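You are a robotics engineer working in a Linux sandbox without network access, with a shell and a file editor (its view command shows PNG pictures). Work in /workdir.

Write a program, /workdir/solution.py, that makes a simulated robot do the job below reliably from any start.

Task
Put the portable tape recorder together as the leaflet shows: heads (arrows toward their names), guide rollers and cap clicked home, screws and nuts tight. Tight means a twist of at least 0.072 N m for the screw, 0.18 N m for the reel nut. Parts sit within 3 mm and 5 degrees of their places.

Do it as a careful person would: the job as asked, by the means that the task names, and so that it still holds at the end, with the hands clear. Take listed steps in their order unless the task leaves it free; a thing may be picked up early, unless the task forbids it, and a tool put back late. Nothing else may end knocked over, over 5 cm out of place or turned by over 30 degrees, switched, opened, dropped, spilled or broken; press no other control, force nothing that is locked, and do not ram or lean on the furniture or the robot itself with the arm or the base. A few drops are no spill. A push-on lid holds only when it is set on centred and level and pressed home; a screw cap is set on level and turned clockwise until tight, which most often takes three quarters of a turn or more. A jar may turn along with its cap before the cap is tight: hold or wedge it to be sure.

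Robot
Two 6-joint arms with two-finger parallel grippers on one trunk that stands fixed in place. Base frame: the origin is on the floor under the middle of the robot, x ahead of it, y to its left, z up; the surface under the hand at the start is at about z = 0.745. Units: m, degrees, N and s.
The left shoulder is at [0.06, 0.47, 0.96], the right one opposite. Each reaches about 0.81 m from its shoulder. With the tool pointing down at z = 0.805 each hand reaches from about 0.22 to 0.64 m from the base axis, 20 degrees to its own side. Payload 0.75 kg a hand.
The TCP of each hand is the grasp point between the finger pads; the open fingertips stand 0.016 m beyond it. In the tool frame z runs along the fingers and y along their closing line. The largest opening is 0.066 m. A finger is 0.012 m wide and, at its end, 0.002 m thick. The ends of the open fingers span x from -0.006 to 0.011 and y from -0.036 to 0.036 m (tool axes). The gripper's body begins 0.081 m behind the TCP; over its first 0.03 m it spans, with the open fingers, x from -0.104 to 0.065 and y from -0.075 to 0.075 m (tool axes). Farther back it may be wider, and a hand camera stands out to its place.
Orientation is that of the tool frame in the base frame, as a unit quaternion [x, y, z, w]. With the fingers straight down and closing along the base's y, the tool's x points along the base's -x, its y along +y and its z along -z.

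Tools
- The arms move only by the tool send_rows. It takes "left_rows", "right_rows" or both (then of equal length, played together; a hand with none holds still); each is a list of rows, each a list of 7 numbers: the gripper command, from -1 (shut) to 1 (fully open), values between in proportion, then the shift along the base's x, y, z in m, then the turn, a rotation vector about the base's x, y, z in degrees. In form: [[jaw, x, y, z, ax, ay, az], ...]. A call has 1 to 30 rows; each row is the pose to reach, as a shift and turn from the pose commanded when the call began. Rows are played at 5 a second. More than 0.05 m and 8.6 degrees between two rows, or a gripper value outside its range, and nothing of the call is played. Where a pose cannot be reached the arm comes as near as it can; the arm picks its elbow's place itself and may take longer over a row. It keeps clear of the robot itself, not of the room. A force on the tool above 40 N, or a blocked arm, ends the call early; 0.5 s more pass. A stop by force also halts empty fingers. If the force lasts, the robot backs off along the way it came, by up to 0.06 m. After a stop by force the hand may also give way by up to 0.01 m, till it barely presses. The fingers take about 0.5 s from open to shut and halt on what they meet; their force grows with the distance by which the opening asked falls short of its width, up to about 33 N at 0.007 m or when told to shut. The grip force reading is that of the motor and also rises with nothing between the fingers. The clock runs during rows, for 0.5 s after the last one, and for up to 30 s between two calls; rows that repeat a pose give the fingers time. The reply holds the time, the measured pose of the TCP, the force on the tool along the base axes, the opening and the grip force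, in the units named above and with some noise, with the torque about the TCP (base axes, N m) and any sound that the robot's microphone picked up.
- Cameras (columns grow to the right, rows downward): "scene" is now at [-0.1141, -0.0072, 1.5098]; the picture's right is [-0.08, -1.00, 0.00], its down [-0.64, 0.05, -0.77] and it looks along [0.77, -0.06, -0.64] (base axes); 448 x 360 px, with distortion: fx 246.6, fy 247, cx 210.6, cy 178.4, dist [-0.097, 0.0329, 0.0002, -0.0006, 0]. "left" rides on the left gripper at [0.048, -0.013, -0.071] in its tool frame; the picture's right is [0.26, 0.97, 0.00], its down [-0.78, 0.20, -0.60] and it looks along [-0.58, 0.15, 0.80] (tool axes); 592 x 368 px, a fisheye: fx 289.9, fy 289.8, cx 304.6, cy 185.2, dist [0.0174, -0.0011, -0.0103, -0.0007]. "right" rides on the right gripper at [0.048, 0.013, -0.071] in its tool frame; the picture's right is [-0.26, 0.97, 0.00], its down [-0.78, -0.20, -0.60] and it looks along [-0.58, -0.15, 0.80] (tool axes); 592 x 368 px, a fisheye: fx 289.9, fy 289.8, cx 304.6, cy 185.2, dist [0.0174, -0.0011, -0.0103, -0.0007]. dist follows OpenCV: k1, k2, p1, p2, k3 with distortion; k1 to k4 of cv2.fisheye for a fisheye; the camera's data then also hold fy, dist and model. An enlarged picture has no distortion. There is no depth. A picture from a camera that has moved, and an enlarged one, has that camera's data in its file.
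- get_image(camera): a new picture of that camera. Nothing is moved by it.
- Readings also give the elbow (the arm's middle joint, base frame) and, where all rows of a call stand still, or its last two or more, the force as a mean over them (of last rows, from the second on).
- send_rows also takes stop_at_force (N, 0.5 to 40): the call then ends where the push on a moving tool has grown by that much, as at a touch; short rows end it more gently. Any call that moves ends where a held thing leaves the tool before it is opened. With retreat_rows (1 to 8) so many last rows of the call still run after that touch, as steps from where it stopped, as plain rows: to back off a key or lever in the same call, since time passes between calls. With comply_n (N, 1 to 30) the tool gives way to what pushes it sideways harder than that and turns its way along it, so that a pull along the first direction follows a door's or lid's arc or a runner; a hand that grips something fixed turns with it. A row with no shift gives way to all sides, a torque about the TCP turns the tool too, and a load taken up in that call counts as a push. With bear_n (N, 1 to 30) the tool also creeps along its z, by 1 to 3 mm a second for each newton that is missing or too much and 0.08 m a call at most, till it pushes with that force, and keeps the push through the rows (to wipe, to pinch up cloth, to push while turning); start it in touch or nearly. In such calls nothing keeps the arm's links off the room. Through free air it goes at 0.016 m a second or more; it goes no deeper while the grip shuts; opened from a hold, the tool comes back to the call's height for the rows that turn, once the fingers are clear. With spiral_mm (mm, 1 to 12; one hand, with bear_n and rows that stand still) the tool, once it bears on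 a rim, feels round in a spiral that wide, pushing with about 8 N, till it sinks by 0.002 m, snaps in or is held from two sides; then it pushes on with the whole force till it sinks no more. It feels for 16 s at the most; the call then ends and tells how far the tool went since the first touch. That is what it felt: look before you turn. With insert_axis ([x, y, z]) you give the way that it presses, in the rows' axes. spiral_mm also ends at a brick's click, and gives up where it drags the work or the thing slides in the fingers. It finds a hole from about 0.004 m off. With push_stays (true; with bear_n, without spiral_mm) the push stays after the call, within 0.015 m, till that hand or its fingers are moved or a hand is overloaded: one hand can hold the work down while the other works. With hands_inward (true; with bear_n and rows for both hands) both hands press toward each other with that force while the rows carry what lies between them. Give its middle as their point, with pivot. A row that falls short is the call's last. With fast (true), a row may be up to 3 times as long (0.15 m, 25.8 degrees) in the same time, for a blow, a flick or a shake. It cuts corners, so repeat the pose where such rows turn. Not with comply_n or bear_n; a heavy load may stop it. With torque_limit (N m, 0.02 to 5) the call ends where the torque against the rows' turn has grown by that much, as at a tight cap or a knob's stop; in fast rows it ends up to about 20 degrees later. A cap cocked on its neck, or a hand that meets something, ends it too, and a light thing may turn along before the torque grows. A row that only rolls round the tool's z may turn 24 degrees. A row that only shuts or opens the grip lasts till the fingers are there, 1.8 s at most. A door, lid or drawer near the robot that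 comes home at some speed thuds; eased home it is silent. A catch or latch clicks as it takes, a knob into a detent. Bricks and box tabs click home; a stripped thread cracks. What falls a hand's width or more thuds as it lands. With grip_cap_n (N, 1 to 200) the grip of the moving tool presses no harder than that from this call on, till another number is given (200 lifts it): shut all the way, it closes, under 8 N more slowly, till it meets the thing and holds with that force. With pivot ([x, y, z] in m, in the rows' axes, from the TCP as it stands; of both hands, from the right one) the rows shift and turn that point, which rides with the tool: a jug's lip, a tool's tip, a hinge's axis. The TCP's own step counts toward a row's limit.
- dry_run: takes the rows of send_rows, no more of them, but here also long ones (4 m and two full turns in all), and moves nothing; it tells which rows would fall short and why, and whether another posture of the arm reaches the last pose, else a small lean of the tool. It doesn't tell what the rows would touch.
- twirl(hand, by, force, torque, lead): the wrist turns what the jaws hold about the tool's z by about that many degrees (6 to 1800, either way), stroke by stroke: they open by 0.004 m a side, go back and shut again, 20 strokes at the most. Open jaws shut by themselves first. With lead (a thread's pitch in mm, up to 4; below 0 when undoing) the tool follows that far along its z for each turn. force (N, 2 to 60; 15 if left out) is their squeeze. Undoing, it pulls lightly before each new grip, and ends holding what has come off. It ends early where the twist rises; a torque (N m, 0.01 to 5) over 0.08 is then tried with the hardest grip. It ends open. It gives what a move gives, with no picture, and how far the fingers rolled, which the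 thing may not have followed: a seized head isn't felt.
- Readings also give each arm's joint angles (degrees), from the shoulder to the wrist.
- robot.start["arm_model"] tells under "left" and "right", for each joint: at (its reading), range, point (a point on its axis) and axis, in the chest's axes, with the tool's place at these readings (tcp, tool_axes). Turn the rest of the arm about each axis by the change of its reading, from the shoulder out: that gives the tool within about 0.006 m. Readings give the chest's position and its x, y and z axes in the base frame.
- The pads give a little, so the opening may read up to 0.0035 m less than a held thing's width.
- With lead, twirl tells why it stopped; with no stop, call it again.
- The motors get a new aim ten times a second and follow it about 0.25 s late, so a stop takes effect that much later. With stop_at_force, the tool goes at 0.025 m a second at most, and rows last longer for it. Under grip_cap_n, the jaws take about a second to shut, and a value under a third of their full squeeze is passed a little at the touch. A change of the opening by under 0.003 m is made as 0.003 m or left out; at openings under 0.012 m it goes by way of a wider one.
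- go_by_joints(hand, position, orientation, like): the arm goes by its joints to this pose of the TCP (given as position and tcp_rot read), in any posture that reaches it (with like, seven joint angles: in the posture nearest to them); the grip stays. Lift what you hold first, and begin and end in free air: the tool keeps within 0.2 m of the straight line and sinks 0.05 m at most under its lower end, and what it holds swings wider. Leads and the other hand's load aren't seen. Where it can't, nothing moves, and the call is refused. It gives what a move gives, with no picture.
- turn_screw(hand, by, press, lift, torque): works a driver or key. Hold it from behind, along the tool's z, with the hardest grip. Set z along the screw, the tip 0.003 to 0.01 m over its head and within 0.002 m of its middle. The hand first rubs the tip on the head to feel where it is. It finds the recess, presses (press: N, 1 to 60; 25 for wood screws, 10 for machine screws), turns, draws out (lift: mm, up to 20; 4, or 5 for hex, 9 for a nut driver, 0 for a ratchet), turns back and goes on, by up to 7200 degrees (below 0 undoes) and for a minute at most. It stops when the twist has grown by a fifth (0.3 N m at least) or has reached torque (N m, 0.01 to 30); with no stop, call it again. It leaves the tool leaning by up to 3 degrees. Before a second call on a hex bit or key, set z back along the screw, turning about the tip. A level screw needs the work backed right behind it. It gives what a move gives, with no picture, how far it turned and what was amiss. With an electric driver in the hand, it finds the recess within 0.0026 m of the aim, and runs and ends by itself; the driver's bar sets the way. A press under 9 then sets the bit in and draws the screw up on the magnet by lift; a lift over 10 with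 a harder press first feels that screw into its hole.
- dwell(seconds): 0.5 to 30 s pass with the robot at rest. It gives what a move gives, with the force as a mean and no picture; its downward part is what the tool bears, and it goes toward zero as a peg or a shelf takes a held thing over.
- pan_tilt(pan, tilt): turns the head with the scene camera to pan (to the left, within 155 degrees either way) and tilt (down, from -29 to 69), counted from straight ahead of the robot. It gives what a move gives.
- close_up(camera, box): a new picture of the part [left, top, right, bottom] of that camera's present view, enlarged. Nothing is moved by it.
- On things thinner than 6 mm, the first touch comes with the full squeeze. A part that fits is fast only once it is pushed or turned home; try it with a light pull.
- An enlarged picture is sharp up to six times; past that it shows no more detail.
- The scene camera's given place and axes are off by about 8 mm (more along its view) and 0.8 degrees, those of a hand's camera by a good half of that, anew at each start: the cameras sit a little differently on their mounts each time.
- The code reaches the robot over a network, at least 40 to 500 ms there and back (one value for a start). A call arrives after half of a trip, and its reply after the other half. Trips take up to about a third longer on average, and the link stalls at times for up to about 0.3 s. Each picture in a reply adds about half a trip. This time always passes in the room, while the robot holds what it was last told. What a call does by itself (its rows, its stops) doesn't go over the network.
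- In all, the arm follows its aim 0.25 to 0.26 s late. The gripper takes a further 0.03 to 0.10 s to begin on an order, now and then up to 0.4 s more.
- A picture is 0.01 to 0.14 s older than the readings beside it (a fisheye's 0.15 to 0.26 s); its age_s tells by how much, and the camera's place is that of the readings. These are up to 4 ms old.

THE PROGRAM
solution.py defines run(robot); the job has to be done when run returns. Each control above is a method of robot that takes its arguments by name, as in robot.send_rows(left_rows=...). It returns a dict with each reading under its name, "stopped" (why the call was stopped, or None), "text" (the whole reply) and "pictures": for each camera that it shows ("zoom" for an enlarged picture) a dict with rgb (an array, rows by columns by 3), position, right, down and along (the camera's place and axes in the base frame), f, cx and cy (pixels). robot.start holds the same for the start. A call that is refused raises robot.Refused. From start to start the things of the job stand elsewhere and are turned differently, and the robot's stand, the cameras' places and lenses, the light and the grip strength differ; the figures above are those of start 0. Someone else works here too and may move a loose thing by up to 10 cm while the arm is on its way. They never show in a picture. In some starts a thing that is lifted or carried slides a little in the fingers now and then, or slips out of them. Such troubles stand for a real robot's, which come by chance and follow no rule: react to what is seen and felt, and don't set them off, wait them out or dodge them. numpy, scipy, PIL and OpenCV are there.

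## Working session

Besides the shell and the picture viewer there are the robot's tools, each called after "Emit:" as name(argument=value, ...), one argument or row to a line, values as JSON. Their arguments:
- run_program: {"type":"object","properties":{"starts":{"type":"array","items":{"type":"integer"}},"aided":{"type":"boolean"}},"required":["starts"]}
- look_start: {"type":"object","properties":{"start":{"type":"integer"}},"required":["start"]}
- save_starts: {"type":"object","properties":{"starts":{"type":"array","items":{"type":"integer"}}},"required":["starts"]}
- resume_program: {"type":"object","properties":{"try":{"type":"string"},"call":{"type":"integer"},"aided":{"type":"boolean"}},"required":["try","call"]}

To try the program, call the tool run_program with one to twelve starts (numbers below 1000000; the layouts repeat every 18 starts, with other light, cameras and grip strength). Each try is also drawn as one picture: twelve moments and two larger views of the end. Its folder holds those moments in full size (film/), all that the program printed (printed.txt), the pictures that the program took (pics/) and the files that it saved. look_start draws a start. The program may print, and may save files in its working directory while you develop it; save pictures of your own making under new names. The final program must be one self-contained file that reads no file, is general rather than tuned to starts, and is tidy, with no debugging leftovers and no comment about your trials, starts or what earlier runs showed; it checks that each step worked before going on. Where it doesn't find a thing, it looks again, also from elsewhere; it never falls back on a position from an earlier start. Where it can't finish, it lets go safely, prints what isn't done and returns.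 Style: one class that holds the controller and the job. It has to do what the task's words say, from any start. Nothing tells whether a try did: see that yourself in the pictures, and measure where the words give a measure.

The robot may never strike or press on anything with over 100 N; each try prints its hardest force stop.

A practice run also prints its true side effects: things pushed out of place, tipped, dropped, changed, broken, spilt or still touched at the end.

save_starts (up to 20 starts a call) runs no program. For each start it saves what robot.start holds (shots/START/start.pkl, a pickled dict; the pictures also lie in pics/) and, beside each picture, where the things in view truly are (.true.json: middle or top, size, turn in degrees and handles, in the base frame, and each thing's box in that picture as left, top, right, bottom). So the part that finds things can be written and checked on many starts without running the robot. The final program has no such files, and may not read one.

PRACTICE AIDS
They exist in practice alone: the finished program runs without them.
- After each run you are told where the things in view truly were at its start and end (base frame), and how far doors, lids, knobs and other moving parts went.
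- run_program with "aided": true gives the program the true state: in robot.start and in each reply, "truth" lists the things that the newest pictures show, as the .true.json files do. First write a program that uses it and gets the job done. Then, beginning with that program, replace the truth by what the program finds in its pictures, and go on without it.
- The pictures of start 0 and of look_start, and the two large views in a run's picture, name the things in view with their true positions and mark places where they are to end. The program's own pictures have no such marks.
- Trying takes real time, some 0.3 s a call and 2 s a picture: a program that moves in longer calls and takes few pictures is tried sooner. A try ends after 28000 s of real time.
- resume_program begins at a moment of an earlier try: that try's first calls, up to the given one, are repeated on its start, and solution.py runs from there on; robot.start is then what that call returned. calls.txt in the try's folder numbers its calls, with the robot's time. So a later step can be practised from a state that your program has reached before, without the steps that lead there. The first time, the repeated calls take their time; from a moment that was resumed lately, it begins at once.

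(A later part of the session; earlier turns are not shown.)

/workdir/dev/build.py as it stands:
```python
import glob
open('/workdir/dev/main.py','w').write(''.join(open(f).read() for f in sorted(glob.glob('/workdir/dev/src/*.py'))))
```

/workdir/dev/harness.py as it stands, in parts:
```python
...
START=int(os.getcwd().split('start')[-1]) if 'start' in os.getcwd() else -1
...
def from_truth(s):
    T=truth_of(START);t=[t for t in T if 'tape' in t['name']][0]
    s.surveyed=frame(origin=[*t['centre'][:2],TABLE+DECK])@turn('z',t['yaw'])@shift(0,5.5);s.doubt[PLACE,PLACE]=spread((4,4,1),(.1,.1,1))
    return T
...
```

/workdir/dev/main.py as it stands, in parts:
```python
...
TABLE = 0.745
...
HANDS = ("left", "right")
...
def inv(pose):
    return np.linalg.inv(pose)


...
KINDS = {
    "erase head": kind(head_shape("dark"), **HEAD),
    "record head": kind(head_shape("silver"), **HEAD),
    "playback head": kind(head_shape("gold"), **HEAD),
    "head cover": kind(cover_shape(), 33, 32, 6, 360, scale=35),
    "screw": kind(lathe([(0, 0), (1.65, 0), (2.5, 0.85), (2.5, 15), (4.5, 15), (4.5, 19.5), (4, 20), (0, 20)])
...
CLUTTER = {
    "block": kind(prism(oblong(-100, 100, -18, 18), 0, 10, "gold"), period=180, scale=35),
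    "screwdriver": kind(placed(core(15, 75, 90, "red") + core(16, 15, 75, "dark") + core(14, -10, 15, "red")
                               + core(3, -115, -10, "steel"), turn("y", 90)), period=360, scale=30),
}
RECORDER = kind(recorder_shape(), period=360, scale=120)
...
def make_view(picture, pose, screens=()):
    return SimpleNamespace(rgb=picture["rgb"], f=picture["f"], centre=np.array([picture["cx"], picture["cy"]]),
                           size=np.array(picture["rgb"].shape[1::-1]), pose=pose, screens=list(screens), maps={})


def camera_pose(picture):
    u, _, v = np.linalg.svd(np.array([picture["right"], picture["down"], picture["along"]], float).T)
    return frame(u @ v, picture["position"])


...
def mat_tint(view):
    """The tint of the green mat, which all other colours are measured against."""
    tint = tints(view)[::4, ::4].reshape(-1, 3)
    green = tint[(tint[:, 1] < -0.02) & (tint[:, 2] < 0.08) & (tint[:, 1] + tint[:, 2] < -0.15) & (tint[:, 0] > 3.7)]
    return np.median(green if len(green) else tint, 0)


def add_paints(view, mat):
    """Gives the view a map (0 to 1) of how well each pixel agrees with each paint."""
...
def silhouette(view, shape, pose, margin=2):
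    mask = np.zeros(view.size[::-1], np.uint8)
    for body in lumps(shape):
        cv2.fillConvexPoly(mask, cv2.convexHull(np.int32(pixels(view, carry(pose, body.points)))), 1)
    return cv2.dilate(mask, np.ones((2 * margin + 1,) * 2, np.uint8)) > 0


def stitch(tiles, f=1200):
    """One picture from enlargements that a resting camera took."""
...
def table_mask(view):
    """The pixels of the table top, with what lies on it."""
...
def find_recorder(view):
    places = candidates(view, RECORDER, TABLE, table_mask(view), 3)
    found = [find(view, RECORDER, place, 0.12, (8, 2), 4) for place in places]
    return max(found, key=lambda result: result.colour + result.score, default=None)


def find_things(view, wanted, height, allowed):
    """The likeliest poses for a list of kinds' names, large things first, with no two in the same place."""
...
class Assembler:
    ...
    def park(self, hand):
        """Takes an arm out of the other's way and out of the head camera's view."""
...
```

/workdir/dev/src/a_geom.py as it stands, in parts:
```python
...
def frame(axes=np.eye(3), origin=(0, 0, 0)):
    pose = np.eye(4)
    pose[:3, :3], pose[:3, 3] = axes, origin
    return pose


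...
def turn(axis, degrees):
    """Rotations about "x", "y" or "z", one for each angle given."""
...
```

```bash
cd /workdir; cat dev/src/d_plan.py; cat dev/exp3.py; cat dev/fake.py /tmp/tf.py dev/dbg.py dev/t_surv.py
```

```text
# ---------------------------------------------------------------- choosing grasps
# A relief is a map of the heights of everything on the table, in cells of a millimetre.

MAP_CORNER, MAP_SIZE = np.array([0.1, -0.75]), (850, 1500)
LEANS = np.arange(-140, 141, 5)
PAD_MIDDLE, PAD_HALF, FINGERTIP = 2.9, 5, 16


def cells(points):
    return ((points[..., :2] - MAP_CORNER) / MM).astype(np.int32).clip(0, np.array(MAP_SIZE) - 1)


def heights_at(relief, points):
    cell = cells(points)
    return relief[cell[..., 0], cell[..., 1]]


def reliefs_of(floor, shape):
    """The relief with its things grown by 1, 4 and 12 mm."""
    relief = floor.copy()
    for body in sorted(lumps(shape), key=lambda body: body.points[:, 2].max()):
        cv2.fillConvexPoly(relief, cv2.convexHull(cells(body.points)[:, ::-1].copy()), float(body.points[:, 2].max()))
    return [cv2.dilate(relief, cv2.getStructuringElement(cv2.MORPH_ELLIPSE, (2 * grown + 1,) * 2)) for grown in (1, 4, 12)]


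def headroom(relief, poses, points):
    """For each pose, how far (mm) the lowest of some points that ride with it stays above a relief."""
    spots = np.float32(points) @ np.float32(poses[:, :3, :3]).transpose(0, 2, 1) + np.float32(poses[:, None, :3, 3])
    return (spots[..., 2] - heights_at(relief, spots)).min(1) / MM


def tools_for(holds, leans, room):
    """Tool poses that take holds with the middle of the pads, or nearer their lower corner where room (mm) is short."""
    tools = holds @ leaning(0, leans)
    sine, cosine = tools[..., 2, 0], np.maximum(-tools[..., 2, 2], 0.3)
    inset = np.minimum(PAD_HALF, 0.5 * room / np.maximum(abs(sine), 1e-3))
    x, z = PAD_MIDDLE - np.sign(sine) * (PAD_HALF - inset), FINGERTIP - (room - inset * abs(sine)) / cosine
    tools[..., :3, 3] -= (x[..., None] * tools[..., :3, 0] + z[..., None] * tools[..., :3, 2]) * MM
    return tools


def rise_for(tools, relief, gap):
    """How far (mm) tool poses must be raised for the fingertips to clear a relief."""
    return np.maximum(-headroom(relief, tools, hand_points(gap)[0]), 0)


def tool_costs(hand, tools, reliefs, gap, give=1):
    """How bad tool poses are for an arm, if they may be raised by `give` mm over what stands around; infinite if unfit."""
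    flat = tools.reshape(-1, 4, 4)
    costs = ramp(180 - tilt_of(flat), 5, 61) + np.where(abs(flat[:, 2, 1]) < 0.25, 0, np.inf)
    able = np.isfinite(costs)
    costs[able] += strain(hand, flat[able])
    able = np.isfinite(costs)
    flat, body = flat[able], hand_points(gap)[1]
    needed, wished = (rise_for(flat, relief, gap) for relief in reliefs[:2])
    costs[able] += (np.where(needed > give, np.inf, 0.15 * needed) + 0.1 * wished.clip(max=8)
                    + ramp(-headroom(reliefs[1], flat, body) - wished.clip(max=give), -15, -3)
                    + 0.5 * (headroom(reliefs[2], flat, body) < 3))
    return costs.reshape(tools.shape[:-2])


def copies(part, pose):
    """The poses that are the same as one, for a part that is symmetric about its axis."""
    return pose @ turn("z", np.arange(0, 360, part.period if abs(pose[2, 2]) > 0.9 else 360))


def grasp_costs(part, poses, reliefs, give=1):
    """Costs by pose, hand, hold and lean."""
    tools = tools_for((poses[:, None] @ part.holds)[:, :, None], LEANS, part.room)
    return np.stack([tool_costs(hand, tools, reliefs, part.width + 9, give) for hand in HANDS], 1)


def footprint(part):
    """Points all through a part."""
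    points = []
    for body in lumps(part.shape):
        points += [np.linspace(body.points.mean(0), corner, 2 + int(part.radius / 0.008)) for corner in body.points]
    return np.unique((np.vstack(points) / 0.004).round() * 0.004, axis=0)


def parking_poses(part, reliefs, bare):
    """Ways to put a part down on bare spots of the table."""
    space = cv2.distanceTransform(np.uint8(bare & (reliefs[0] < TABLE + MM)), cv2.DIST_L2, 3)[::10, ::10]
    spots = np.stack(np.indices(space.shape), -1) * 10 * MM + MAP_CORNER
    poses = []
    for anchor in ((0.34, 0), (0.42, 0), (0.38, 0.14), (0.38, -0.14), (0.42, 0.3), (0.42, -0.3)):
        merit = np.minimum(space * MM, part.radius + 0.03) - 0.25 * np.linalg.norm(spots - anchor, axis=-1)
        spot = frame(origin=(*spots[np.unravel_index(merit.argmax(), merit.shape)], TABLE))
        poses += [spot @ turn("z", np.arange(0, 360, 15)) @ rest for rest in part.rests]
    blocked = np.float32(cv2.dilate(np.uint8(~bare), np.ones((13, 13), np.uint8)) | (reliefs[2] > TABLE + MM)) * 2
    return [each[headroom(blocked, each, footprint(part)) > 0] for each in poses]


def first_leg(part, pose, goals, goal_costs, reliefs, bare, barred=()):
    """The first move on the cheapest way from a resting pose to one of the goals, if need be over spots on the table."""
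    starts = copies(part, pose)
    give = max(2 * pose[2, 3] / MM + 2 * (pose[:3, :3] @ part.middle)[2] / MM - 2 * TABLE / MM, 0) * 0.5 - 1
    give = min(give, 9)
    start_costs = grasp_costs(part, starts, reliefs, give)
    for hand, lean in barred:
        start_costs[:, HANDS.index(hand), :, abs(LEANS - lean) < 8] += 3
    ends, end_costs = goals, goal_costs
    if (start_costs.min(0) + goal_costs.min(0)).min() > 3:
        groups = [each for each in parking_poses(part, reliefs, bare) if len(each)]
        spots = np.concatenate(groups or [np.zeros((0, 4, 4))])
        costs = grasp_costs(part, spots, reliefs)
        leaving = np.concatenate([np.broadcast_to(block.min(0), block.shape) if part.period < 90 and abs(each[0, 2, 2]) > 0.9
                                  else block for each, block in zip(groups, np.split(costs, np.cumsum([len(g) for g in groups])))]
                                 or [costs])
        ends = np.concatenate([goals, spots])
        for _ in range(3):
            onward = (leaving + end_costs.min(0)).min((1, 2, 3)) + 2.5
            end_costs = np.concatenate([goal_costs, costs + onward[:, None, None, None]])
    totals = start_costs.min(0) + end_costs.min(0)
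    hand, hold, lean = np.unravel_index(totals.argmin(), totals.shape)
    start, end = (each[:, hand, hold, lean].argmin() for each in (start_costs, end_costs))
    rise = rise_for(tools_for(starts[start] @ part.holds[hold], LEANS[[lean]], part.room), reliefs[1], part.width + 9)[0]
    return SimpleNamespace(cost=totals.min(), rise=min(rise, give), hand=HANDS[hand], hold=part.holds[hold], lean=LEANS[lean],
                           start=starts[start], end=ends[end], last=end < len(goals))
from harness import *
def seen(s,hand,thing,back=True):
    v=s.look(hand);s.sight_recorder(v);s.restated(v,thing);f=fit(v,thing.kind.shape,s.pose_of(thing),spread(2,(2,2,6)),3)
    draw(v,thing.kind.shape,f.pose,v.im,(0,255,0),9);thing.pose=inv(s.recorder())@f.pose;say('  RESULT',f.score,thing.pose[:3,3]*1e3,yaw_of(thing.pose),tilt_of(f.pose))
def insert(s,seat):
    say('=====',seat.name)
    hand,goal=s.fetch(seat);tool,clear=s.offer(hand,seat,goal);thing=s.held;dump(s)
    def rep(tag): say(' ',tag,'off',((s.tool(hand)@thing.pose)[:3,3]-(s.recorder()@goal)[:3,3])*1e3,'tilt',tilt_of(s.tool(hand)@thing.pose),'F',s.reply[hand+'_ft_force'])
    for i in range(9):
        h=s.height_above(hand,goal);s.nudge(hand,tool(h-1.2));rep('step')
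    for p in (6,12,18,24):
        h=s.height_above(hand,goal)
        if h<2.5: break
        s.follow(hand,[tool(max(h-.5,0))]*2,pushes=[p]*2);rep('push %d'%p)
    s.follow(hand,[tool(s.height_above(hand,goal))]*2);rep('eased')
    v=s.look(hand);s.sight_held(v,True);s.sight_recorder(v);rep('seen')
    s.release(hand);thing.pose=inv(s.recorder())@thing.pose;thing.seat=seat
    seen(s,hand,thing);dump(s)
    if seat.task=='click':
        top=corners_of(thing.kind.shape)[:,2].max();P=s.pose_of(thing)@shift(z=top/MM);gap=0 if 'guide' not in seat.name else 14
        opts=tools_for((frame(origin=P[:3,3])@turn('z',np.arange(0,360,10)))[:,None],LEANS,0.01);c=tool_costs(hand,shift(z=2)@opts,s.reliefs(),gap);T=opts.reshape(-1,4,4)[c.argmin()];say('press tilt',180-tilt_of(T))
        s.travel(hand,shift(z=12)@T,gap);s.settle(hand,shift(z=2)@T,.7)
        for p in (0,5,10,15,20,25,30,34,38):
            r=s.follow(hand,[T]*2,pushes=[p]*2);say('  press',p,(s.tool(hand)[:3,3]-T[:3,3])*1e3,s.reply[hand+'_ft_force'])
            if r: break
        s.follow(hand,[T,shift(z=10)@T,shift(z=25)@T@shift(z=-10)],[gap,gap,50]);s.grip(hand,50);seen(s,hand,thing);dump(s)
def job(s):
    quick_survey(s)
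    s.calibrate('left');dump(s)
    for i in [1,9]:
        insert(s,LEAFLET[i])
run=guarded(job)
"""a kinematic stand-in for the robot: catches coding errors only"""
import os,sys
sys.path.insert(0,'/workdir/dev')
from dbg import *
class Fake:
    def __init__(s,n):
        s.start=pickle.load(open(f'/workdir/shots/{n%18}/start.pkl','rb'));s.r=dict(s.start,stopped=None,text='')
        s.p={h:frame(Rotation.from_quat(s.r[h+'_tcp_rot']).as_matrix(),s.r[h+'_position']) for h in HANDS}
    def set(s,h,p):
        s.p[h]=p;q=joints_for(h,p);p=tool_at(h,q);q=np.degrees(q);m=-1 if h=='left' else 1
        s.r=dict(s.r);s.r.update({h+'_position':p[:3,3],h+'_tcp_rot':Rotation.from_matrix(p[:3,:3]).as_quat(),h+'_joint angles':[m*q[0],q[1],0,q[2],m*q[3],q[4],m*q[5]]});return s.r
    def go_by_joints(s,hand,position,orientation): return s.set(hand,frame(Rotation.from_quat(orientation).as_matrix(),position))
    def send_rows(s,**k):
        for h in HANDS:
            if h+'_rows' in k:
                R=np.array([[0]*7]+k[h+'_rows']);assert len(R)<=31
                assert np.linalg.norm(np.diff(R[:,1:4],axis=0),axis=1).max()<=.05
                Q=Rotation.from_rotvec(R[:,4:],degrees=True);assert np.degrees((Q[1:]*Q[:-1].inv()).magnitude()).max()<=8.6
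                s.set(h,frame(Q[-1].as_matrix()@s.p[h][:3,:3],s.p[h][:3,3]+R[-1,1:4]));s.r[h+'_width']=(R[-1,0]+1)*.033 if R[-1,0]>-1 else s.width();s.r['time_s']+=.2*(len(R)-1)+.7
        return s.r
    def close_up(s,camera,box): return dict(pictures=dict(zoom=dict(rgb=np.random.randint(60,70,(592,592,3)).astype(np.uint8),f=442,cx=296,cy=350)))
import sys,os;sys.path.insert(0,'/workdir/dev')
from fake import *
import harness,importlib
exp=importlib.import_module(sys.argv[1])
real=harness._fit
harness._fit=lambda v,s,g,c,k=4: SimpleNamespace(pose=g,score=.9,information=np.eye(6)*1e6,points=100) if hasattr(v,'hand') or v.size[0]==592 else real(v,s,g,c,k)
rf=main.find
def find(v,t,p,*a):
    if not hasattr(v,'hand'): return rf(v,t,p,*a)
    th=min(harness.A[0].things,key=lambda x:np.linalg.norm(x.pose[:2,3]-p[:2]));return main.fit(v,t.shape,th.pose,None)
main.find=find
main.Assembler.check_grip=lambda s,h: None
f=Fake(harness.START);f.width=lambda:.018
exp.run(f)
import sys,pickle,time,glob,json; sys.path.insert(0,'/workdir/dev')
from main import *
import main
np.set_printoptions(precision=2,suppress=True,linewidth=200)
def sheet(ims,cols,name='/workdir/dev/m.png',size=None):
    if size: ims=[cv2.resize(i,size,interpolation=cv2.INTER_AREA) for i in ims]
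    h=max(i.shape[0] for i in ims);w=max(i.shape[1] for i in ims);M=np.zeros((h*((len(ims)+cols-1)//cols),w*cols,3),np.uint8)
    for k,i in enumerate(ims): M[h*(k//cols):,w*(k%cols):][:i.shape[0],:i.shape[1]]=i
    cv2.imwrite(name,M[...,::-1])
def draw(view,shape,pose,im=None,col=(255,0,0),r=12):
    im=(np.sqrt(view.rgb/255)*255).astype(np.uint8) if im is None else im
    p,_=outline(view,shape,pose,4,2000)
    for u in pixels(view,carry(pose,p)): cv2.circle(im,tuple(np.round(u*16).astype(int).tolist()),r,col,-1,cv2.LINE_AA,4)
    return im
def truth_of(s):
    th={}
    for f in glob.glob(f'/workdir/shots/{s%18}/pics/*.true.json'):
        d=json.load(open(f));d=d if isinstance(d,list) else d.get('things',d)
        for t in d: th[(t['name'],tuple(t['centre']))]=t
    return list(th.values())
from dbg import *
ims=[]
for s in map(int,sys.argv[1:]):
    L=pickle.load(open(f'runs/009_start{s}/log.pkl','rb'));pic=stitch([l['pic'] for l in L if l['tag']=='tile']);t0=time.time()
    v=make_view(pic,camera_pose(pic));add_paints(v,mat_tint(v));r=find_recorder(v);T=truth_of(s)
    t=[t for t in T if 'tape' in t['name']][0];R=frame(origin=[*t['centre'][:2],TABLE+DECK])@turn('z',t['yaw'])@shift(0,5.5)
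    print(s,'rec',round(r.colour,2),round(r.score,2),apart(R,r.pose)*[1e3,1e3,1e3,57,57,57],round(time.time()-t0,1))
    v.pose=R@inv(r.pose)@v.pose;im=draw(v,RECORDER.shape,R)
    found,left=find_things(v,[x.name for x in LEAFLET]+list(CLUTTER),TABLE,table_mask(v)&~silhouette(v,RECORDER.shape,R))
    out=[]
    for n,f in found:
        k={**KINDS,**CLUTTER}[n];c=carry(f.pose,k.middle);e=min([np.linalg.norm(c[:2]-t['centre'][:2])*1e3 for t in T if t['name']==n],default=-1)
        out.append(f"{''.join(w[:2] for w in n.split())}:{f.colour:.2f}/{f.score:.2f}/{e:.0f}");draw(v,k.shape,f.pose,im);cv2.putText(im,n[:6],tuple(np.int32(pixels(v,c)+(15,-15)).tolist()),0,.6,(255,255,0),2)
    print('  ',len(found),' '.join(out),round(time.time()-t0,1));ims.append(im)
sheet(ims[:2],1)
```

```bash
cd /workdir; cat dev/src/e_robot.py
```

```text
# ---------------------------------------------------------------- the robot

LAG = np.radians([[-0.2, -1.6, -0.55, -0.12, -0.3, -0.12], [0.2, -0.5, -0.1, 0.12, -0.05, 0.12]])
STIFFNESS = np.array([100, 255, 180, 60, 110, 15])
TIP = shift(z=15)
LEAN_BACK = {"left": frame(origin=(0.2, 0.68, 1)) @ leaning(55, 0), "right": frame(origin=(0.2, -0.68, 1)) @ leaning(-55, 0)}
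OFFSETS, MOUNT = {"left": slice(0, 6), "right": slice(12, 18)}, {"left": slice(6, 12), "right": slice(18, 24)}
FLEX, PLACE = slice(24, 30), slice(30, 36)
FLEX_SPREAD = spread(0.7, 0.3)


class Mishap(Exception):
    """A step did not work out; the job looks again and tries anew."""


def line(start, end, millimetres, degrees=7.5):
    """Evenly spaced poses from one pose (left out) to another."""
    step = apart(start, end)
    count = int(max(np.linalg.norm(step[:3]) / MM / millimetres, np.degrees(np.linalg.norm(step[3:])) / degrees)) + 1
    return [nudged(start, step * (i + 1) / count) for i in range(count)]


def jacobian(hand, joints):
    """The tool's shift and turn, in the base's axes, for a turn of each joint."""
    tool, moved = tool_at(hand, joints), tool_at(hand, joints + 1e-5 * np.eye(6))
    return np.c_[moved[:, :3, 3] - tool[:3, 3], rotvec(moved[:, :3, :3] @ tool[:3, :3].T)].T / 1e-5


class Assembler:
    """The controller and the job."""

    def __init__(self, robot):
        self.robot, self.reply = robot, robot.start
        self.arms = {hand: SimpleNamespace(aim=self.joints(hand), lag=LAG.copy(), rising=np.ones(6, bool), jaw=1.0, parked=False,
                                           mount=inv(self.read_pose(hand)) @ camera_pose(robot.start["pictures"][hand]))
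                     for hand in HANDS}
        self.errors, self.doubt = np.zeros(36), np.zeros((36, 36))
        for hand in HANDS:
            self.doubt[OFFSETS[hand], OFFSETS[hand]] = np.diag(np.radians([0.5, 0.5, 0.5, 1.5, 1.5, 3.5]) ** 2)
            self.doubt[MOUNT[hand], MOUNT[hand]] = spread((3.5, 3.5, 6), 0.6)
        self.surveyed, self.looked_from = None, np.eye(4)
        self.things, self.held = [], None
        self.floor, self.bare = np.full(MAP_SIZE, TABLE, np.float32), np.ones(MAP_SIZE, bool)

    # ---- where the hands and the recorder are

    def read_pose(self, hand):
        return frame(Rotation.from_quat(self.reply[hand + "_tcp_rot"]).as_matrix(), self.reply[hand + "_position"])

    def joints(self, hand):
        """The motors' angles, made finer than their readings with the help of the tool's pose."""
        mirror = -1 if hand == "left" else 1
        angles = np.radians(self.reply[hand + "_joint angles"])[[0, 1, 3, 4, 5, 6]] * (mirror, 1, 1, mirror, 1, mirror)
        tool, pose = tool_at(hand, angles), self.read_pose(hand)
        miss = np.r_[pose[:3, 3] - tool[:3, 3], rotvec(pose[:3, :3] @ tool[:3, :3].T)]
        weights = np.array([5, 5, 5, 0.8, 0.8, 0.8])
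        gain = jacobian(hand, angles) * weights[:, None]
        return angles + np.linalg.solve(gain.T @ gain + np.eye(6), gain.T @ (miss * weights))

    def gap(self, hand):
        return self.reply[hand + "_width"] / MM

    def tool(self, hand, errors=None, joints=None):
        """Where the tool truly is, as far as the pictures have told."""
        errors = self.errors if errors is None else errors
        joints = self.joints(hand) if joints is None else joints
        return nudged(tool_at(hand, joints + errors[OFFSETS[hand]]), errors[FLEX])

    def mount(self, hand, errors=None):
        return nudged(self.arms[hand].mount, (self.errors if errors is None else errors)[MOUNT[hand]])

    def recorder(self, errors=None):
        return nudged(self.surveyed, (self.errors if errors is None else errors)[PLACE])

    def scenery(self, *without):
        """The shapes of the recorder and of the things that lie about or are fitted, in the world."""
        return placed(lumps(RECORDER.shape), self.recorder()) + [
            body for thing in self.things if not any(thing is other for other in without)
            for body in placed(lumps(thing.kind.shape), self.pose_of(thing))]

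    def pose_of(self, thing):
        return self.recorder() @ thing.pose if thing.seat else thing.pose

    def reliefs(self, *without):
        return reliefs_of(self.floor, self.scenery(*without))

    # ---- moving

    def send(self, hand, aims, gaps=None, **options):
        """Plays joint aims as rows; tells why the robot stopped early, if it did."""
        arm = self.arms[hand]
        jaws = [arm.jaw] * len(aims) if gaps is None else np.clip(np.array(gaps) / 33 - 1, -1, 1)
        for first in range(0, len(aims), 30):
            base, poses = tool_at(hand, arm.aim), tool_at(hand, np.array(aims[first:first + 30]))
            turns = np.degrees(rotvec(poses[:, :3, :3] @ base[:3, :3].T))
            rows = np.c_[jaws[first:first + 30], poses[:, :3, 3] - base[:3, 3], turns]
            self.reply = self.robot.send_rows(**{hand + "_rows": rows.tolist()}, **options)
            arm.aim, arm.jaw, arm.parked = aims[first:first + 30][-1], rows[-1, 0], False
            if self.reply["stopped"]:
                arm.aim = self.joints(hand)
                return self.reply["stopped"]
        return None

    def follow(self, hand, tools, gaps=None, pushes=None, **options):
        """Takes the tool through true poses, allowing for the joints' sag and friction, and pushing down (N) if asked."""
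        arm, before, aims = self.arms[hand], self.joints(hand), []
        wanted = joints_for(hand, np.array(tools) @ inv(nudged(np.eye(4), self.errors[FLEX]))) - self.errors[OFFSETS[hand]]
        for i, joints in enumerate(wanted):
            moves = abs(joints - before) > np.radians(0.12)
            arm.rising, before = np.where(moves, joints > before, arm.rising), np.where(moves, joints, before)
            aims.append(joints + np.where(arm.rising, arm.lag[1], arm.lag[0]))
            if pushes is not None:
                aims[-1] -= jacobian(hand, joints)[2] * pushes[i] / STIFFNESS
        poses, steps = tool_at(hand, np.array([arm.aim] + aims)), []
        for i in range(len(aims)):
            count = len(line(poses[i], poses[i + 1], 48, 8.4))
            steps += [(i, (k + 1) / count) for k in range(count)]
        ends = [arm.aim] + aims
        return self.send(hand, [ends[i] + share * (ends[i + 1] - ends[i]) for i, share in steps],
                         None if gaps is None else [np.broadcast_to(gaps, len(aims))[i] for i, _ in steps], **options)

    def glide(self, hand, tools, gaps=None):
        """Follows poses through free air."""
        stopped = self.follow(hand, tools, gaps)
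        if stopped:
            raise Mishap(stopped)
        self.learn_lag(hand)

    def learn_lag(self, hand):
        """Notes how far the joints rest behind their aims. Only the shoulder's lag is learnt for each direction apart."""
        arm = self.arms[hand]
        change = arm.aim - self.joints(hand) - np.where(arm.rising, arm.lag[1], arm.lag[0])
        arm.lag += change
        arm.lag[int(not arm.rising[1]), 1] -= change[1]

    def nudge(self, hand, goal):
        """A small step toward a pose. The large joints, which have much play, do not turn back; the wrist makes up for them."""
        arm, tool = self.arms[hand], self.tool(hand)
        gain, tip = jacobian(hand, self.joints(hand)), (tool @ TIP)[:3, 3]
        gain[:3] += np.cross(gain[3:].T, tip - tool[:3, 3]).T
        miss = np.r_[(goal @ TIP)[:3, 3] - tip, rotvec(goal[:3, :3] @ tool[:3, :3].T)]
        weights, large = np.array([1000, 1000, 800, 50, 50, 30]), np.arange(6) < 3
        bounds = np.where(large & arm.rising, 0, -1), np.where(large & ~arm.rising, 0, 1)
        step = 0.85 * lsq_linear(np.vstack([gain * weights[:, None], 40 * np.eye(6)]), np.r_[miss * weights, np.zeros(6)], bounds).x
        back = ~large & (abs(step) > np.radians(0.05)) & ((step > 0) != arm.rising)
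        arm.rising = arm.rising ^ back
        stopped = self.send(hand, [arm.aim + step + 0.6 * back * np.sign(step) * (arm.lag[1] - arm.lag[0])])
        if stopped:
            raise Mishap(stopped)

    def settle(self, hand, goal, within, pace=12, gap=None):
        """Brings the fingertips down to a pose, to within so many millimetres if friction allows."""
        for _ in range(2):
            step = apart(self.tool(hand), goal)
            if np.linalg.norm(step[:3]) > 4.5 * MM or np.linalg.norm(step[3:]) > np.radians(1.5) or gap:
                above = shift(z=1.5) @ goal
                detour = [shift(z=5) @ above] if self.tool(hand)[2, 3] < above[2, 3] + MM else []
                self.glide(hand, line(self.tool(hand), (detour + [above])[0], pace) + [above] * len(detour), gap)
            gap = None
            for _ in range(6):
                miss = ((self.tool(hand) - goal) @ TIP)[:3, 3] / MM
                if np.hypot(*miss[:2]) < within and abs(miss[2]) < 1.5 * within:
                    self.learn_lag(hand)
                    return
                self.nudge(hand, goal)
            self.learn_lag(hand)

    def travel(self, hand, goal, gap=None):
        """Up, across and down to a pose, clear of everything on the way."""
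        self.park(HANDS[hand == "left"])
        here = self.tool(hand)
        first, last = joints_for(hand, here), joints_for(hand, goal)
        count = int(max(np.linalg.norm(goal[:3, 3] - here[:3, 3]) / 0.04, np.degrees(np.linalg.norm(last - first)) / 9)) + 2
        shares = np.linspace(0, 1, count + 1)
        shares = 0.5 * shares + 0.25 * (1 - np.cos(np.pi * shares))
        path = tool_at(hand, first + shares[:, None] * (last - first))
        path[:, :3, 3] = here[:3, 3] + shares[:, None] * (goal[:3, 3] - here[:3, 3])
        points = np.vstack(hand_points(50) + ((carry(self.held.pose, footprint(self.held.kind)),) if self.held else ()))
        fine = np.array([pose for a, b in zip(path, path[1:]) for pose in line(a, b, 10)])
        rise = (22 - headroom(self.reliefs(self.held)[2], fine, points)) * MM
        height = np.where(rise > 0, fine[:, 2, 3] + rise, 0).max()
        path[:, 2, 3] = np.maximum(path[:, 2, 3], height)
        self.glide(hand, line(here, path[0], 25) + list(path[1:]) + line(path[-1], goal, 20), gap)

    def park(self, hand):
        """Takes an arm out of the other's way and out of the head camera's view."""
        arm, goal = self.arms[hand], LEAN_BACK[hand]
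        if not arm.parked:
            here = self.tool(hand)
            if here[2, 3] < 0.95:
                self.follow(hand, line(here, frame(origin=(0, 0, 0.96 - here[2, 3])) @ here, 35))
            self.reply = self.robot.go_by_joints(hand=hand, position=goal[:3, 3].tolist(),
                                                 orientation=Rotation.from_matrix(goal[:3, :3]).as_quat().tolist())
            arm.aim, arm.lag, arm.parked = joints_for(hand, goal), LAG.copy(), True

    def grip(self, hand, gap, **options):
        return self.send(hand, [self.arms[hand].aim], [gap], **options)

    # ---- looking with a hand's camera

    def look(self, hand, box=(140, 0, 470, 330)):
        """A view from a resting hand. What the arm's flex was elsewhere is forgotten as it moves on."""
        self.send(hand, [self.arms[hand].aim])
        picture = self.robot.close_up(camera=hand, box=list(box))["pictures"]["zoom"]
        step, self.looked_from = apart(self.looked_from, self.tool(hand)), self.tool(hand)
        kept = np.exp(-np.linalg.norm(step[:3]) / 0.12 - np.linalg.norm(step[3:]) / 0.7)
        self.errors[FLEX] *= kept
        self.doubt[FLEX] *= kept
        self.doubt[:, FLEX] *= kept
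        self.doubt[FLEX, FLEX] += (1 - kept ** 2) * FLEX_SPREAD
        view = make_view(picture, np.eye(4))
        view.hand = hand
        return self.restated(view)

    def restated(self, view, *without):
        """The view with the camera's pose as now believed, and with all that can hide things from it but those given."""
        tool = self.tool(view.hand)
        view.pose = tool @ self.mount(view.hand)
        view.screens = placed(fingers_shape(self.gap(view.hand), 75, 1), tool)
        for thing in self.things:
            if not any(thing is other for other in without):
                if thing is self.held:
                    view.screens += placed(lumps(thing.kind.shape), tool @ thing.pose)
                elif thing.seat:
                    view.screens += placed(lumps(thing.kind.shape), self.pose_of(thing))
        return view

    def observe(self, view, shape, predict, least):
        """Corrects the errors' estimate by where a shape, predicted from them in the camera's frame, shows in a view."""
        guess = predict(self.errors)
        gain = np.array([apart(guess, predict(self.errors + step)) for step in 1e-5 * np.eye(36)]).T / 1e-5
        covariance = gain @ self.doubt @ gain.T + spread(0.15, 0.08)
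        found = fit(view, shape, view.pose @ guess, covariance, 8 * (np.trace(covariance[3:, 3:]) > np.radians(0.75) ** 2))
        if found.score < 0.7:
            found = fit(view, shape, view.pose @ guess, 2 * covariance, 8)
        if found.score < least:
            return False
        spreads = self.doubt @ gain.T
        self.errors = self.errors + spreads @ np.linalg.solve(covariance, apart(view.pose @ guess, found.pose))
        self.doubt = self.doubt - spreads @ np.linalg.solve(np.eye(6) + found.information @ covariance, found.information) @ spreads.T
        return True

    def sight_recorder(self, view):
        hand, joints = view.hand, self.joints(view.hand)
        return self.observe(self.restated(view), RECORDER.shape, lambda errors: inv(
            self.tool(hand, errors, joints) @ self.mount(hand, errors)) @ self.recorder(errors), 0.4)

    def sight_fingers(self, view):
        """The black fingers show best in a picture whose bright parts are flattened."""
        dark = make_view(dict(rgb=np.minimum(view.rgb, np.uint8(np.percentile(view.rgb, 60) * 0.6)), f=view.f,
                              cx=view.centre[0], cy=view.centre[1]), view.pose)
        return self.observe(dark, fingers_shape(self.gap(view.hand)), lambda errors: inv(self.mount(view.hand, errors)), 0.8)

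    def calibrate(self, hand):
        """Learns the camera's mount from the fingers, and the joints' offsets from the recorder seen in several postures."""
        reliefs, deck = self.reliefs(), self.recorder()
        middle = deck[:3, 3] + (-0.04, 0.05 if hand == "left" else -0.05, 0)
        outward = np.degrees(np.arctan2(*(middle - SHOULDER[hand])[1::-1]))
        for side, lean in ((0, -30), (35, 25), (-35, -40)):
            options = np.array([frame(origin=middle) @ leaning(outward + side + 180 * (lean < 0) + veer, np.sign(lean) * tilt)
                                @ turn("y", -20) @ shift(z=-back) @ turn("y", 20)
                                for veer in (0, -15, 15) for tilt in abs(lean) + np.array([0, 10, 20]) for back in (110, 150, 190)])
            self.travel(hand, options[(tool_costs(hand, options, reliefs, 66).clip(max=99)
                                       + 0.02 * np.arange(len(options))).argmin()], 66)
            view = self.look(hand, (120, 0, 488, 368))
            self.sight_fingers(view)
            self.sight_recorder(view)

    # ---- taking and placing

    def sight_resting(self, view, thing, reach):
        """Finds a loose thing in a hand's view, near where it was last seen."""
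        part, before = thing.kind, thing.pose
        self.restated(view, thing)
        middle = carry(before, part.middle)
        if reach:
            add_paints(view, mat_tint(view))
            found = find(view, part, np.r_[middle[:2], thing.level], reach, ((2, 2, 1.5), (1, 1, 6)), 0)
            if part.radius > 0.05:
                found = fit(view, part.shape, before, seen_from(inv(before) @ frame(origin=middle), spread((5, 5, 1.5), (1, 1, 4))), 6)
        else:
            found = fit(view, part.shape, before, seen_from(inv(before) @ frame(origin=middle), spread((1, 1, 0.8), (1, 1, 2))), 0)
        if found.score < 0.4:
            raise Mishap(f"the {thing.name} is not where it was")
        alike = copies(part, found.pose)
        thing.pose = alike[np.einsum("kij,ij->k", alike[:, :3, :3], before[:3, :3]).argmax()]
        return np.degrees(np.linalg.norm(apart(before, thing.pose)[3:])) < 25

    def take(self, thing, leg):
        """Grips a resting thing as planned, after two looks from ever nearer; False if it lies otherwise than thought."""
        hand, part = leg.hand, thing.kind
        thing.pose = leg.start

        def grasp(back=0, up=0):
            return shift(z=up + leg.rise) @ tools_for(thing.pose @ leg.hold, leg.lean, part.room) @ shift(z=-back)

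        wide = min(part.width + 9, 66)
        self.travel(hand, grasp(40, 20), min(part.width + 30, 66))
        if not self.sight_resting(self.look(hand), thing, 0.02):
            return False
        self.settle(hand, grasp(10, 12), 1.5, gap=wide)
        self.sight_resting(self.look(hand, (185, 40, 425, 280)), thing, 0)
        self.settle(hand, grasp(4, 8), 0.6)
        self.settle(hand, grasp(), 0.6, 4)
        self.grip(hand, 0)
        thing.pose, self.held = inv(self.tool(hand)) @ thing.pose, thing
        thing.pose[1, 3] -= (thing.pose @ leg.hold)[1, 3]
        self.check_grip(hand)
        self.glide(hand, line(self.tool(hand), shift(z=15) @ self.tool(hand), 6))
        return True

    def check_grip(self, hand):
        if abs(self.gap(hand) - self.held.kind.width + 2) > 4.5:
            raise Mishap(f"the {self.held.name} is not between the fingers")

    def sight_held(self, view, loose):
        """Measures how the held thing sits between the fingers."""
        thing, tool = self.held, self.tool(view.hand)
        self.check_grip(view.hand)
        self.restated(view, thing)
        doubt = spread((1.5, 0.4, 1.5), (2, 4, 2)) if loose else spread((0.6, 0.3, 0.6), (1, 1.5, 1))
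        found = fit(view, thing.kind.shape, tool @ thing.pose, seen_from(inv(thing.pose) @ shift(z=12), doubt), 3)
        if found.score > 0.3:
            thing.pose = inv(tool) @ found.pose

    def offer(self, hand, seat, goal):
        """Holds the part in line with its seat (its pose there in the recorder's frame), just clear of the pin or hole."""
        thing = self.held
        clear = seat.mouth - seat.pose[2, 3] / MM - thing.kind.lead

        def tool(height):
            return shift(z=height) @ self.recorder() @ goal @ inv(thing.pose)

        self.travel(hand, tool(clear + 20))
        for loose, height, within in ((True, 6, 1), (False, 2.5, 0.35)):
            view = self.look(hand)
            self.sight_held(view, loose)
            self.sight_recorder(view)
            self.settle(hand, tool(clear + height), within, 6)
        return tool, clear

    def height_above(self, hand, goal):
        """How far (mm) the held part is above its pose in the recorder's frame."""
        return (self.tool(hand) @ self.held.pose)[2, 3] / MM - (self.recorder() @ goal)[2, 3] / MM

    def release(self, hand, up=25):
        """Opens a little, then draws the hand straight up."""
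        thing, tool = self.held, self.tool(hand)
        self.grip(hand, min(thing.kind.width + 9, 66))
        thing.pose, self.held = tool @ thing.pose, None
        self.glide(hand, line(self.tool(hand), shift(z=up) @ tool, 8))

    def put_down(self, hand, pose):
        thing = self.held
        self.travel(hand, shift(z=20) @ pose @ inv(thing.pose))
        self.sight_held(self.look(hand), True)
        goal = pose @ inv(thing.pose)
        self.settle(hand, shift(z=6) @ goal, 2)
        self.follow(hand, line(self.tool(hand), shift(z=-1.5) @ goal, 3))
        self.release(hand)
        thing.pose, thing.level = pose, TABLE

    def seat_costs(self, part, seat, reliefs):
        """The poses in which a part may go onto its seat, in the recorder's frame, and their costs by grasp."""
        yaws = np.arange(0, 360, 10 if seat.name != "head cover" else 360)
        goals = seat.pose @ turn("z", yaws)
        costs = grasp_costs(part, self.recorder() @ shift(z=6 * (seat.task == "screw")) @ goals, reliefs)
        if seat.task == "screw":
            costs = np.max([np.roll(costs, back, 0) for back in range(6)], 0)
        elif part.period == 360:
            costs += abs(wrapped(yaws))[:, None, None, None] / 120
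        return goals, costs

    def fetch(self, seat):
        """Takes a part for a seat in a grasp that suits it, handing it over or turning it on the table if need be."""
        for _ in range(8):
            options = []
            for thing in self.things:
                if thing.name == seat.name and not thing.seat:
                    reliefs = self.reliefs(thing)
                    goals, costs = self.seat_costs(thing.kind, seat, reliefs)
                    options.append((first_leg(thing.kind, thing.pose, self.recorder() @ goals, costs, reliefs, self.bare), thing))
            leg, thing = min(options, key=lambda option: option[0].cost)
            if not np.isfinite(leg.cost):
                raise Mishap(f"there is no way to bring the {seat.name} to its place")
            if self.take(thing, leg):
                if leg.last:
                    return leg.hand, inv(self.recorder()) @ leg.end
                self.put_down(leg.hand, leg.end)
        raise Mishap(f"the {seat.name} could not be brought into a fit grasp")
```

```bash
cd /workdir; cat >> dev/harness.py <<'EOF'
def truth_things(s,T):
    for t in T:
        if t['name'] in KINDS:
            k=KINDS[t['name']];s.things.append(SimpleNamespace(name=t['name'],kind=k,pose=frame(origin=[*t['centre'][:2],TABLE])@turn('z',t['yaw'])@k.rests[0],seat=None,level=TABLE))
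def quick_survey(s):
    T=from_truth(s);truth_things(s,T)
    for h in HANDS: s.park(h)
    s.bare[:130]=False;s.bare[:,:330]=False;s.bare[600:]=False;s.bare[:,1200:]=False
    pic=stitch([l['pic'] for l in pickle.load(open(f'/workdir/runs/009_start{START%18}/log.pkl','rb')) if l['tag']=='tile'])
    v=make_view(pic,camera_pose(pic));add_paints(v,mat_tint(v));r=find_recorder(v);v.pose=s.surveyed@inv(r.pose)@v.pose
    found,_=find_things(v,['block','screwdriver','reel nut','reel nut'],TABLE,table_mask(v)&~silhouette(v,RECORDER.shape,s.surveyed))
    s.things=[t for t in s.things if t.name!='reel nut']
    for n,f in found: s.things.append(SimpleNamespace(name=n,kind={**KINDS,**CLUTTER}[n],pose=f.pose,seat=None,level=TABLE))
EOF
python3 dev/build.py; cat solution.py; cd /tmp/f_start5; time python3 /tmp/tf.py exp3; grep "MISH\|Error\|File\|==" log.txt; tail -5 log.txt
```

```text
import sys
sys.path.insert(0,'/workdir/dev')
from exp3 import run
    19 ===== record head
   110 ===== guide roller
   177 look left -> v020
   177   rec True 0.9 100 [ 0.  0.  0.  0.  0. -0.] 0.0s
   177   RESULT 0.0 [-125.25  -50.3     2.02] 0.01 0.14
   177 state at call 152
   177 end [-0. -0. -0.  0.  0. -0.] [ 0.  0.  0. -0. -0. -0.] [-0. -0. -0. -0. -0. -0.] [-0. -0. -0. -0. -0. -0.] [-0. -0.  0.  0.  0.  0.] cpu 27.98
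real	0m27.799s
user	0m26.936s
sys	0m1.155s
```

Emit:
run_program(
  starts=[5],
  aided=true,
)

```text
start 5: the program ran to its end; ended at 240 s after 166 calls; force stops 1, the hardest at 40 N; side effects: none; picture: runs/014_start5/film.png
truly, at the start (base frame, m): portable tape recorder middle [0.515, 0.05, 0.798], turned -90.0 degrees; head cover middle [0.36, -0.007, 0.762], turned -89.0 degrees; reel table middle [0.393, 0.313, 0.752], turned 175.0 degrees; empty reel middle [0.682, 0.363, 0.75], turned -66.0 degrees; reel table middle [0.356, -0.251, 0.752], turned 171.0 degrees; empty reel middle [0.549, -0.207, 0.75], turned 145.0 degrees; capstan sleeve middle [0.342, -0.138, 0.755], turned 36.0 degrees; pinch roller middle [0.43, -0.186, 0.753], turned 171.0 degrees; erase head middle [0.328, 0.106, 0.754], turned -154.0 degrees; record head middle [0.515, 0.281, 0.754], turned 165.0 degrees; playback head middle [0.427, 0.46, 0.754], turned -93.0 degrees; screw middle [0.351, -0.105, 0.748], turned -116.0 degrees; screw middle [0.298, 0.059, 0.748], turned -85.0 degrees; guide roller middle [0.493, 0.45, 0.754], turned 150.0 degrees; guide roller middle [0.263, -0.291, 0.754], turned -76.0 degrees; roller cap middle [0.245, -0.04, 0.751], turned 43.0 degrees
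truly, at the end (base frame, m): portable tape recorder middle [0.515, 0.05, 0.798], turned -90.0 degrees; head cover middle [0.36, -0.007, 0.762], turned -89.0 degrees; reel table middle [0.393, 0.313, 0.752], turned 175.0 degrees; empty reel middle [0.682, 0.363, 0.75], turned -66.0 degrees; reel table middle [0.356, -0.251, 0.752], turned 171.0 degrees; empty reel middle [0.549, -0.207, 0.75], turned 145.0 degrees; capstan sleeve middle [0.342, -0.138, 0.755], turned 36.0 degrees; pinch roller middle [0.43, -0.186, 0.753], turned 171.0 degrees; erase head middle [0.328, 0.106, 0.754], turned -154.0 degrees; record head middle [0.46, 0.069, 0.83], turned -151.0 degrees; playback head middle [0.427, 0.46, 0.754], turned -93.0 degrees; screw middle [0.351, -0.105, 0.748], turned -116.0 degrees; screw middle [0.298, 0.059, 0.748], turned -85.0 degrees; guide roller middle [0.47, 0.176, 0.824], turned 121.0 degrees; guide roller middle [0.263, -0.291, 0.754], turned -76.0 degrees; roller cap middle [0.245, -0.04, 0.751], turned 43.0 degrees
```

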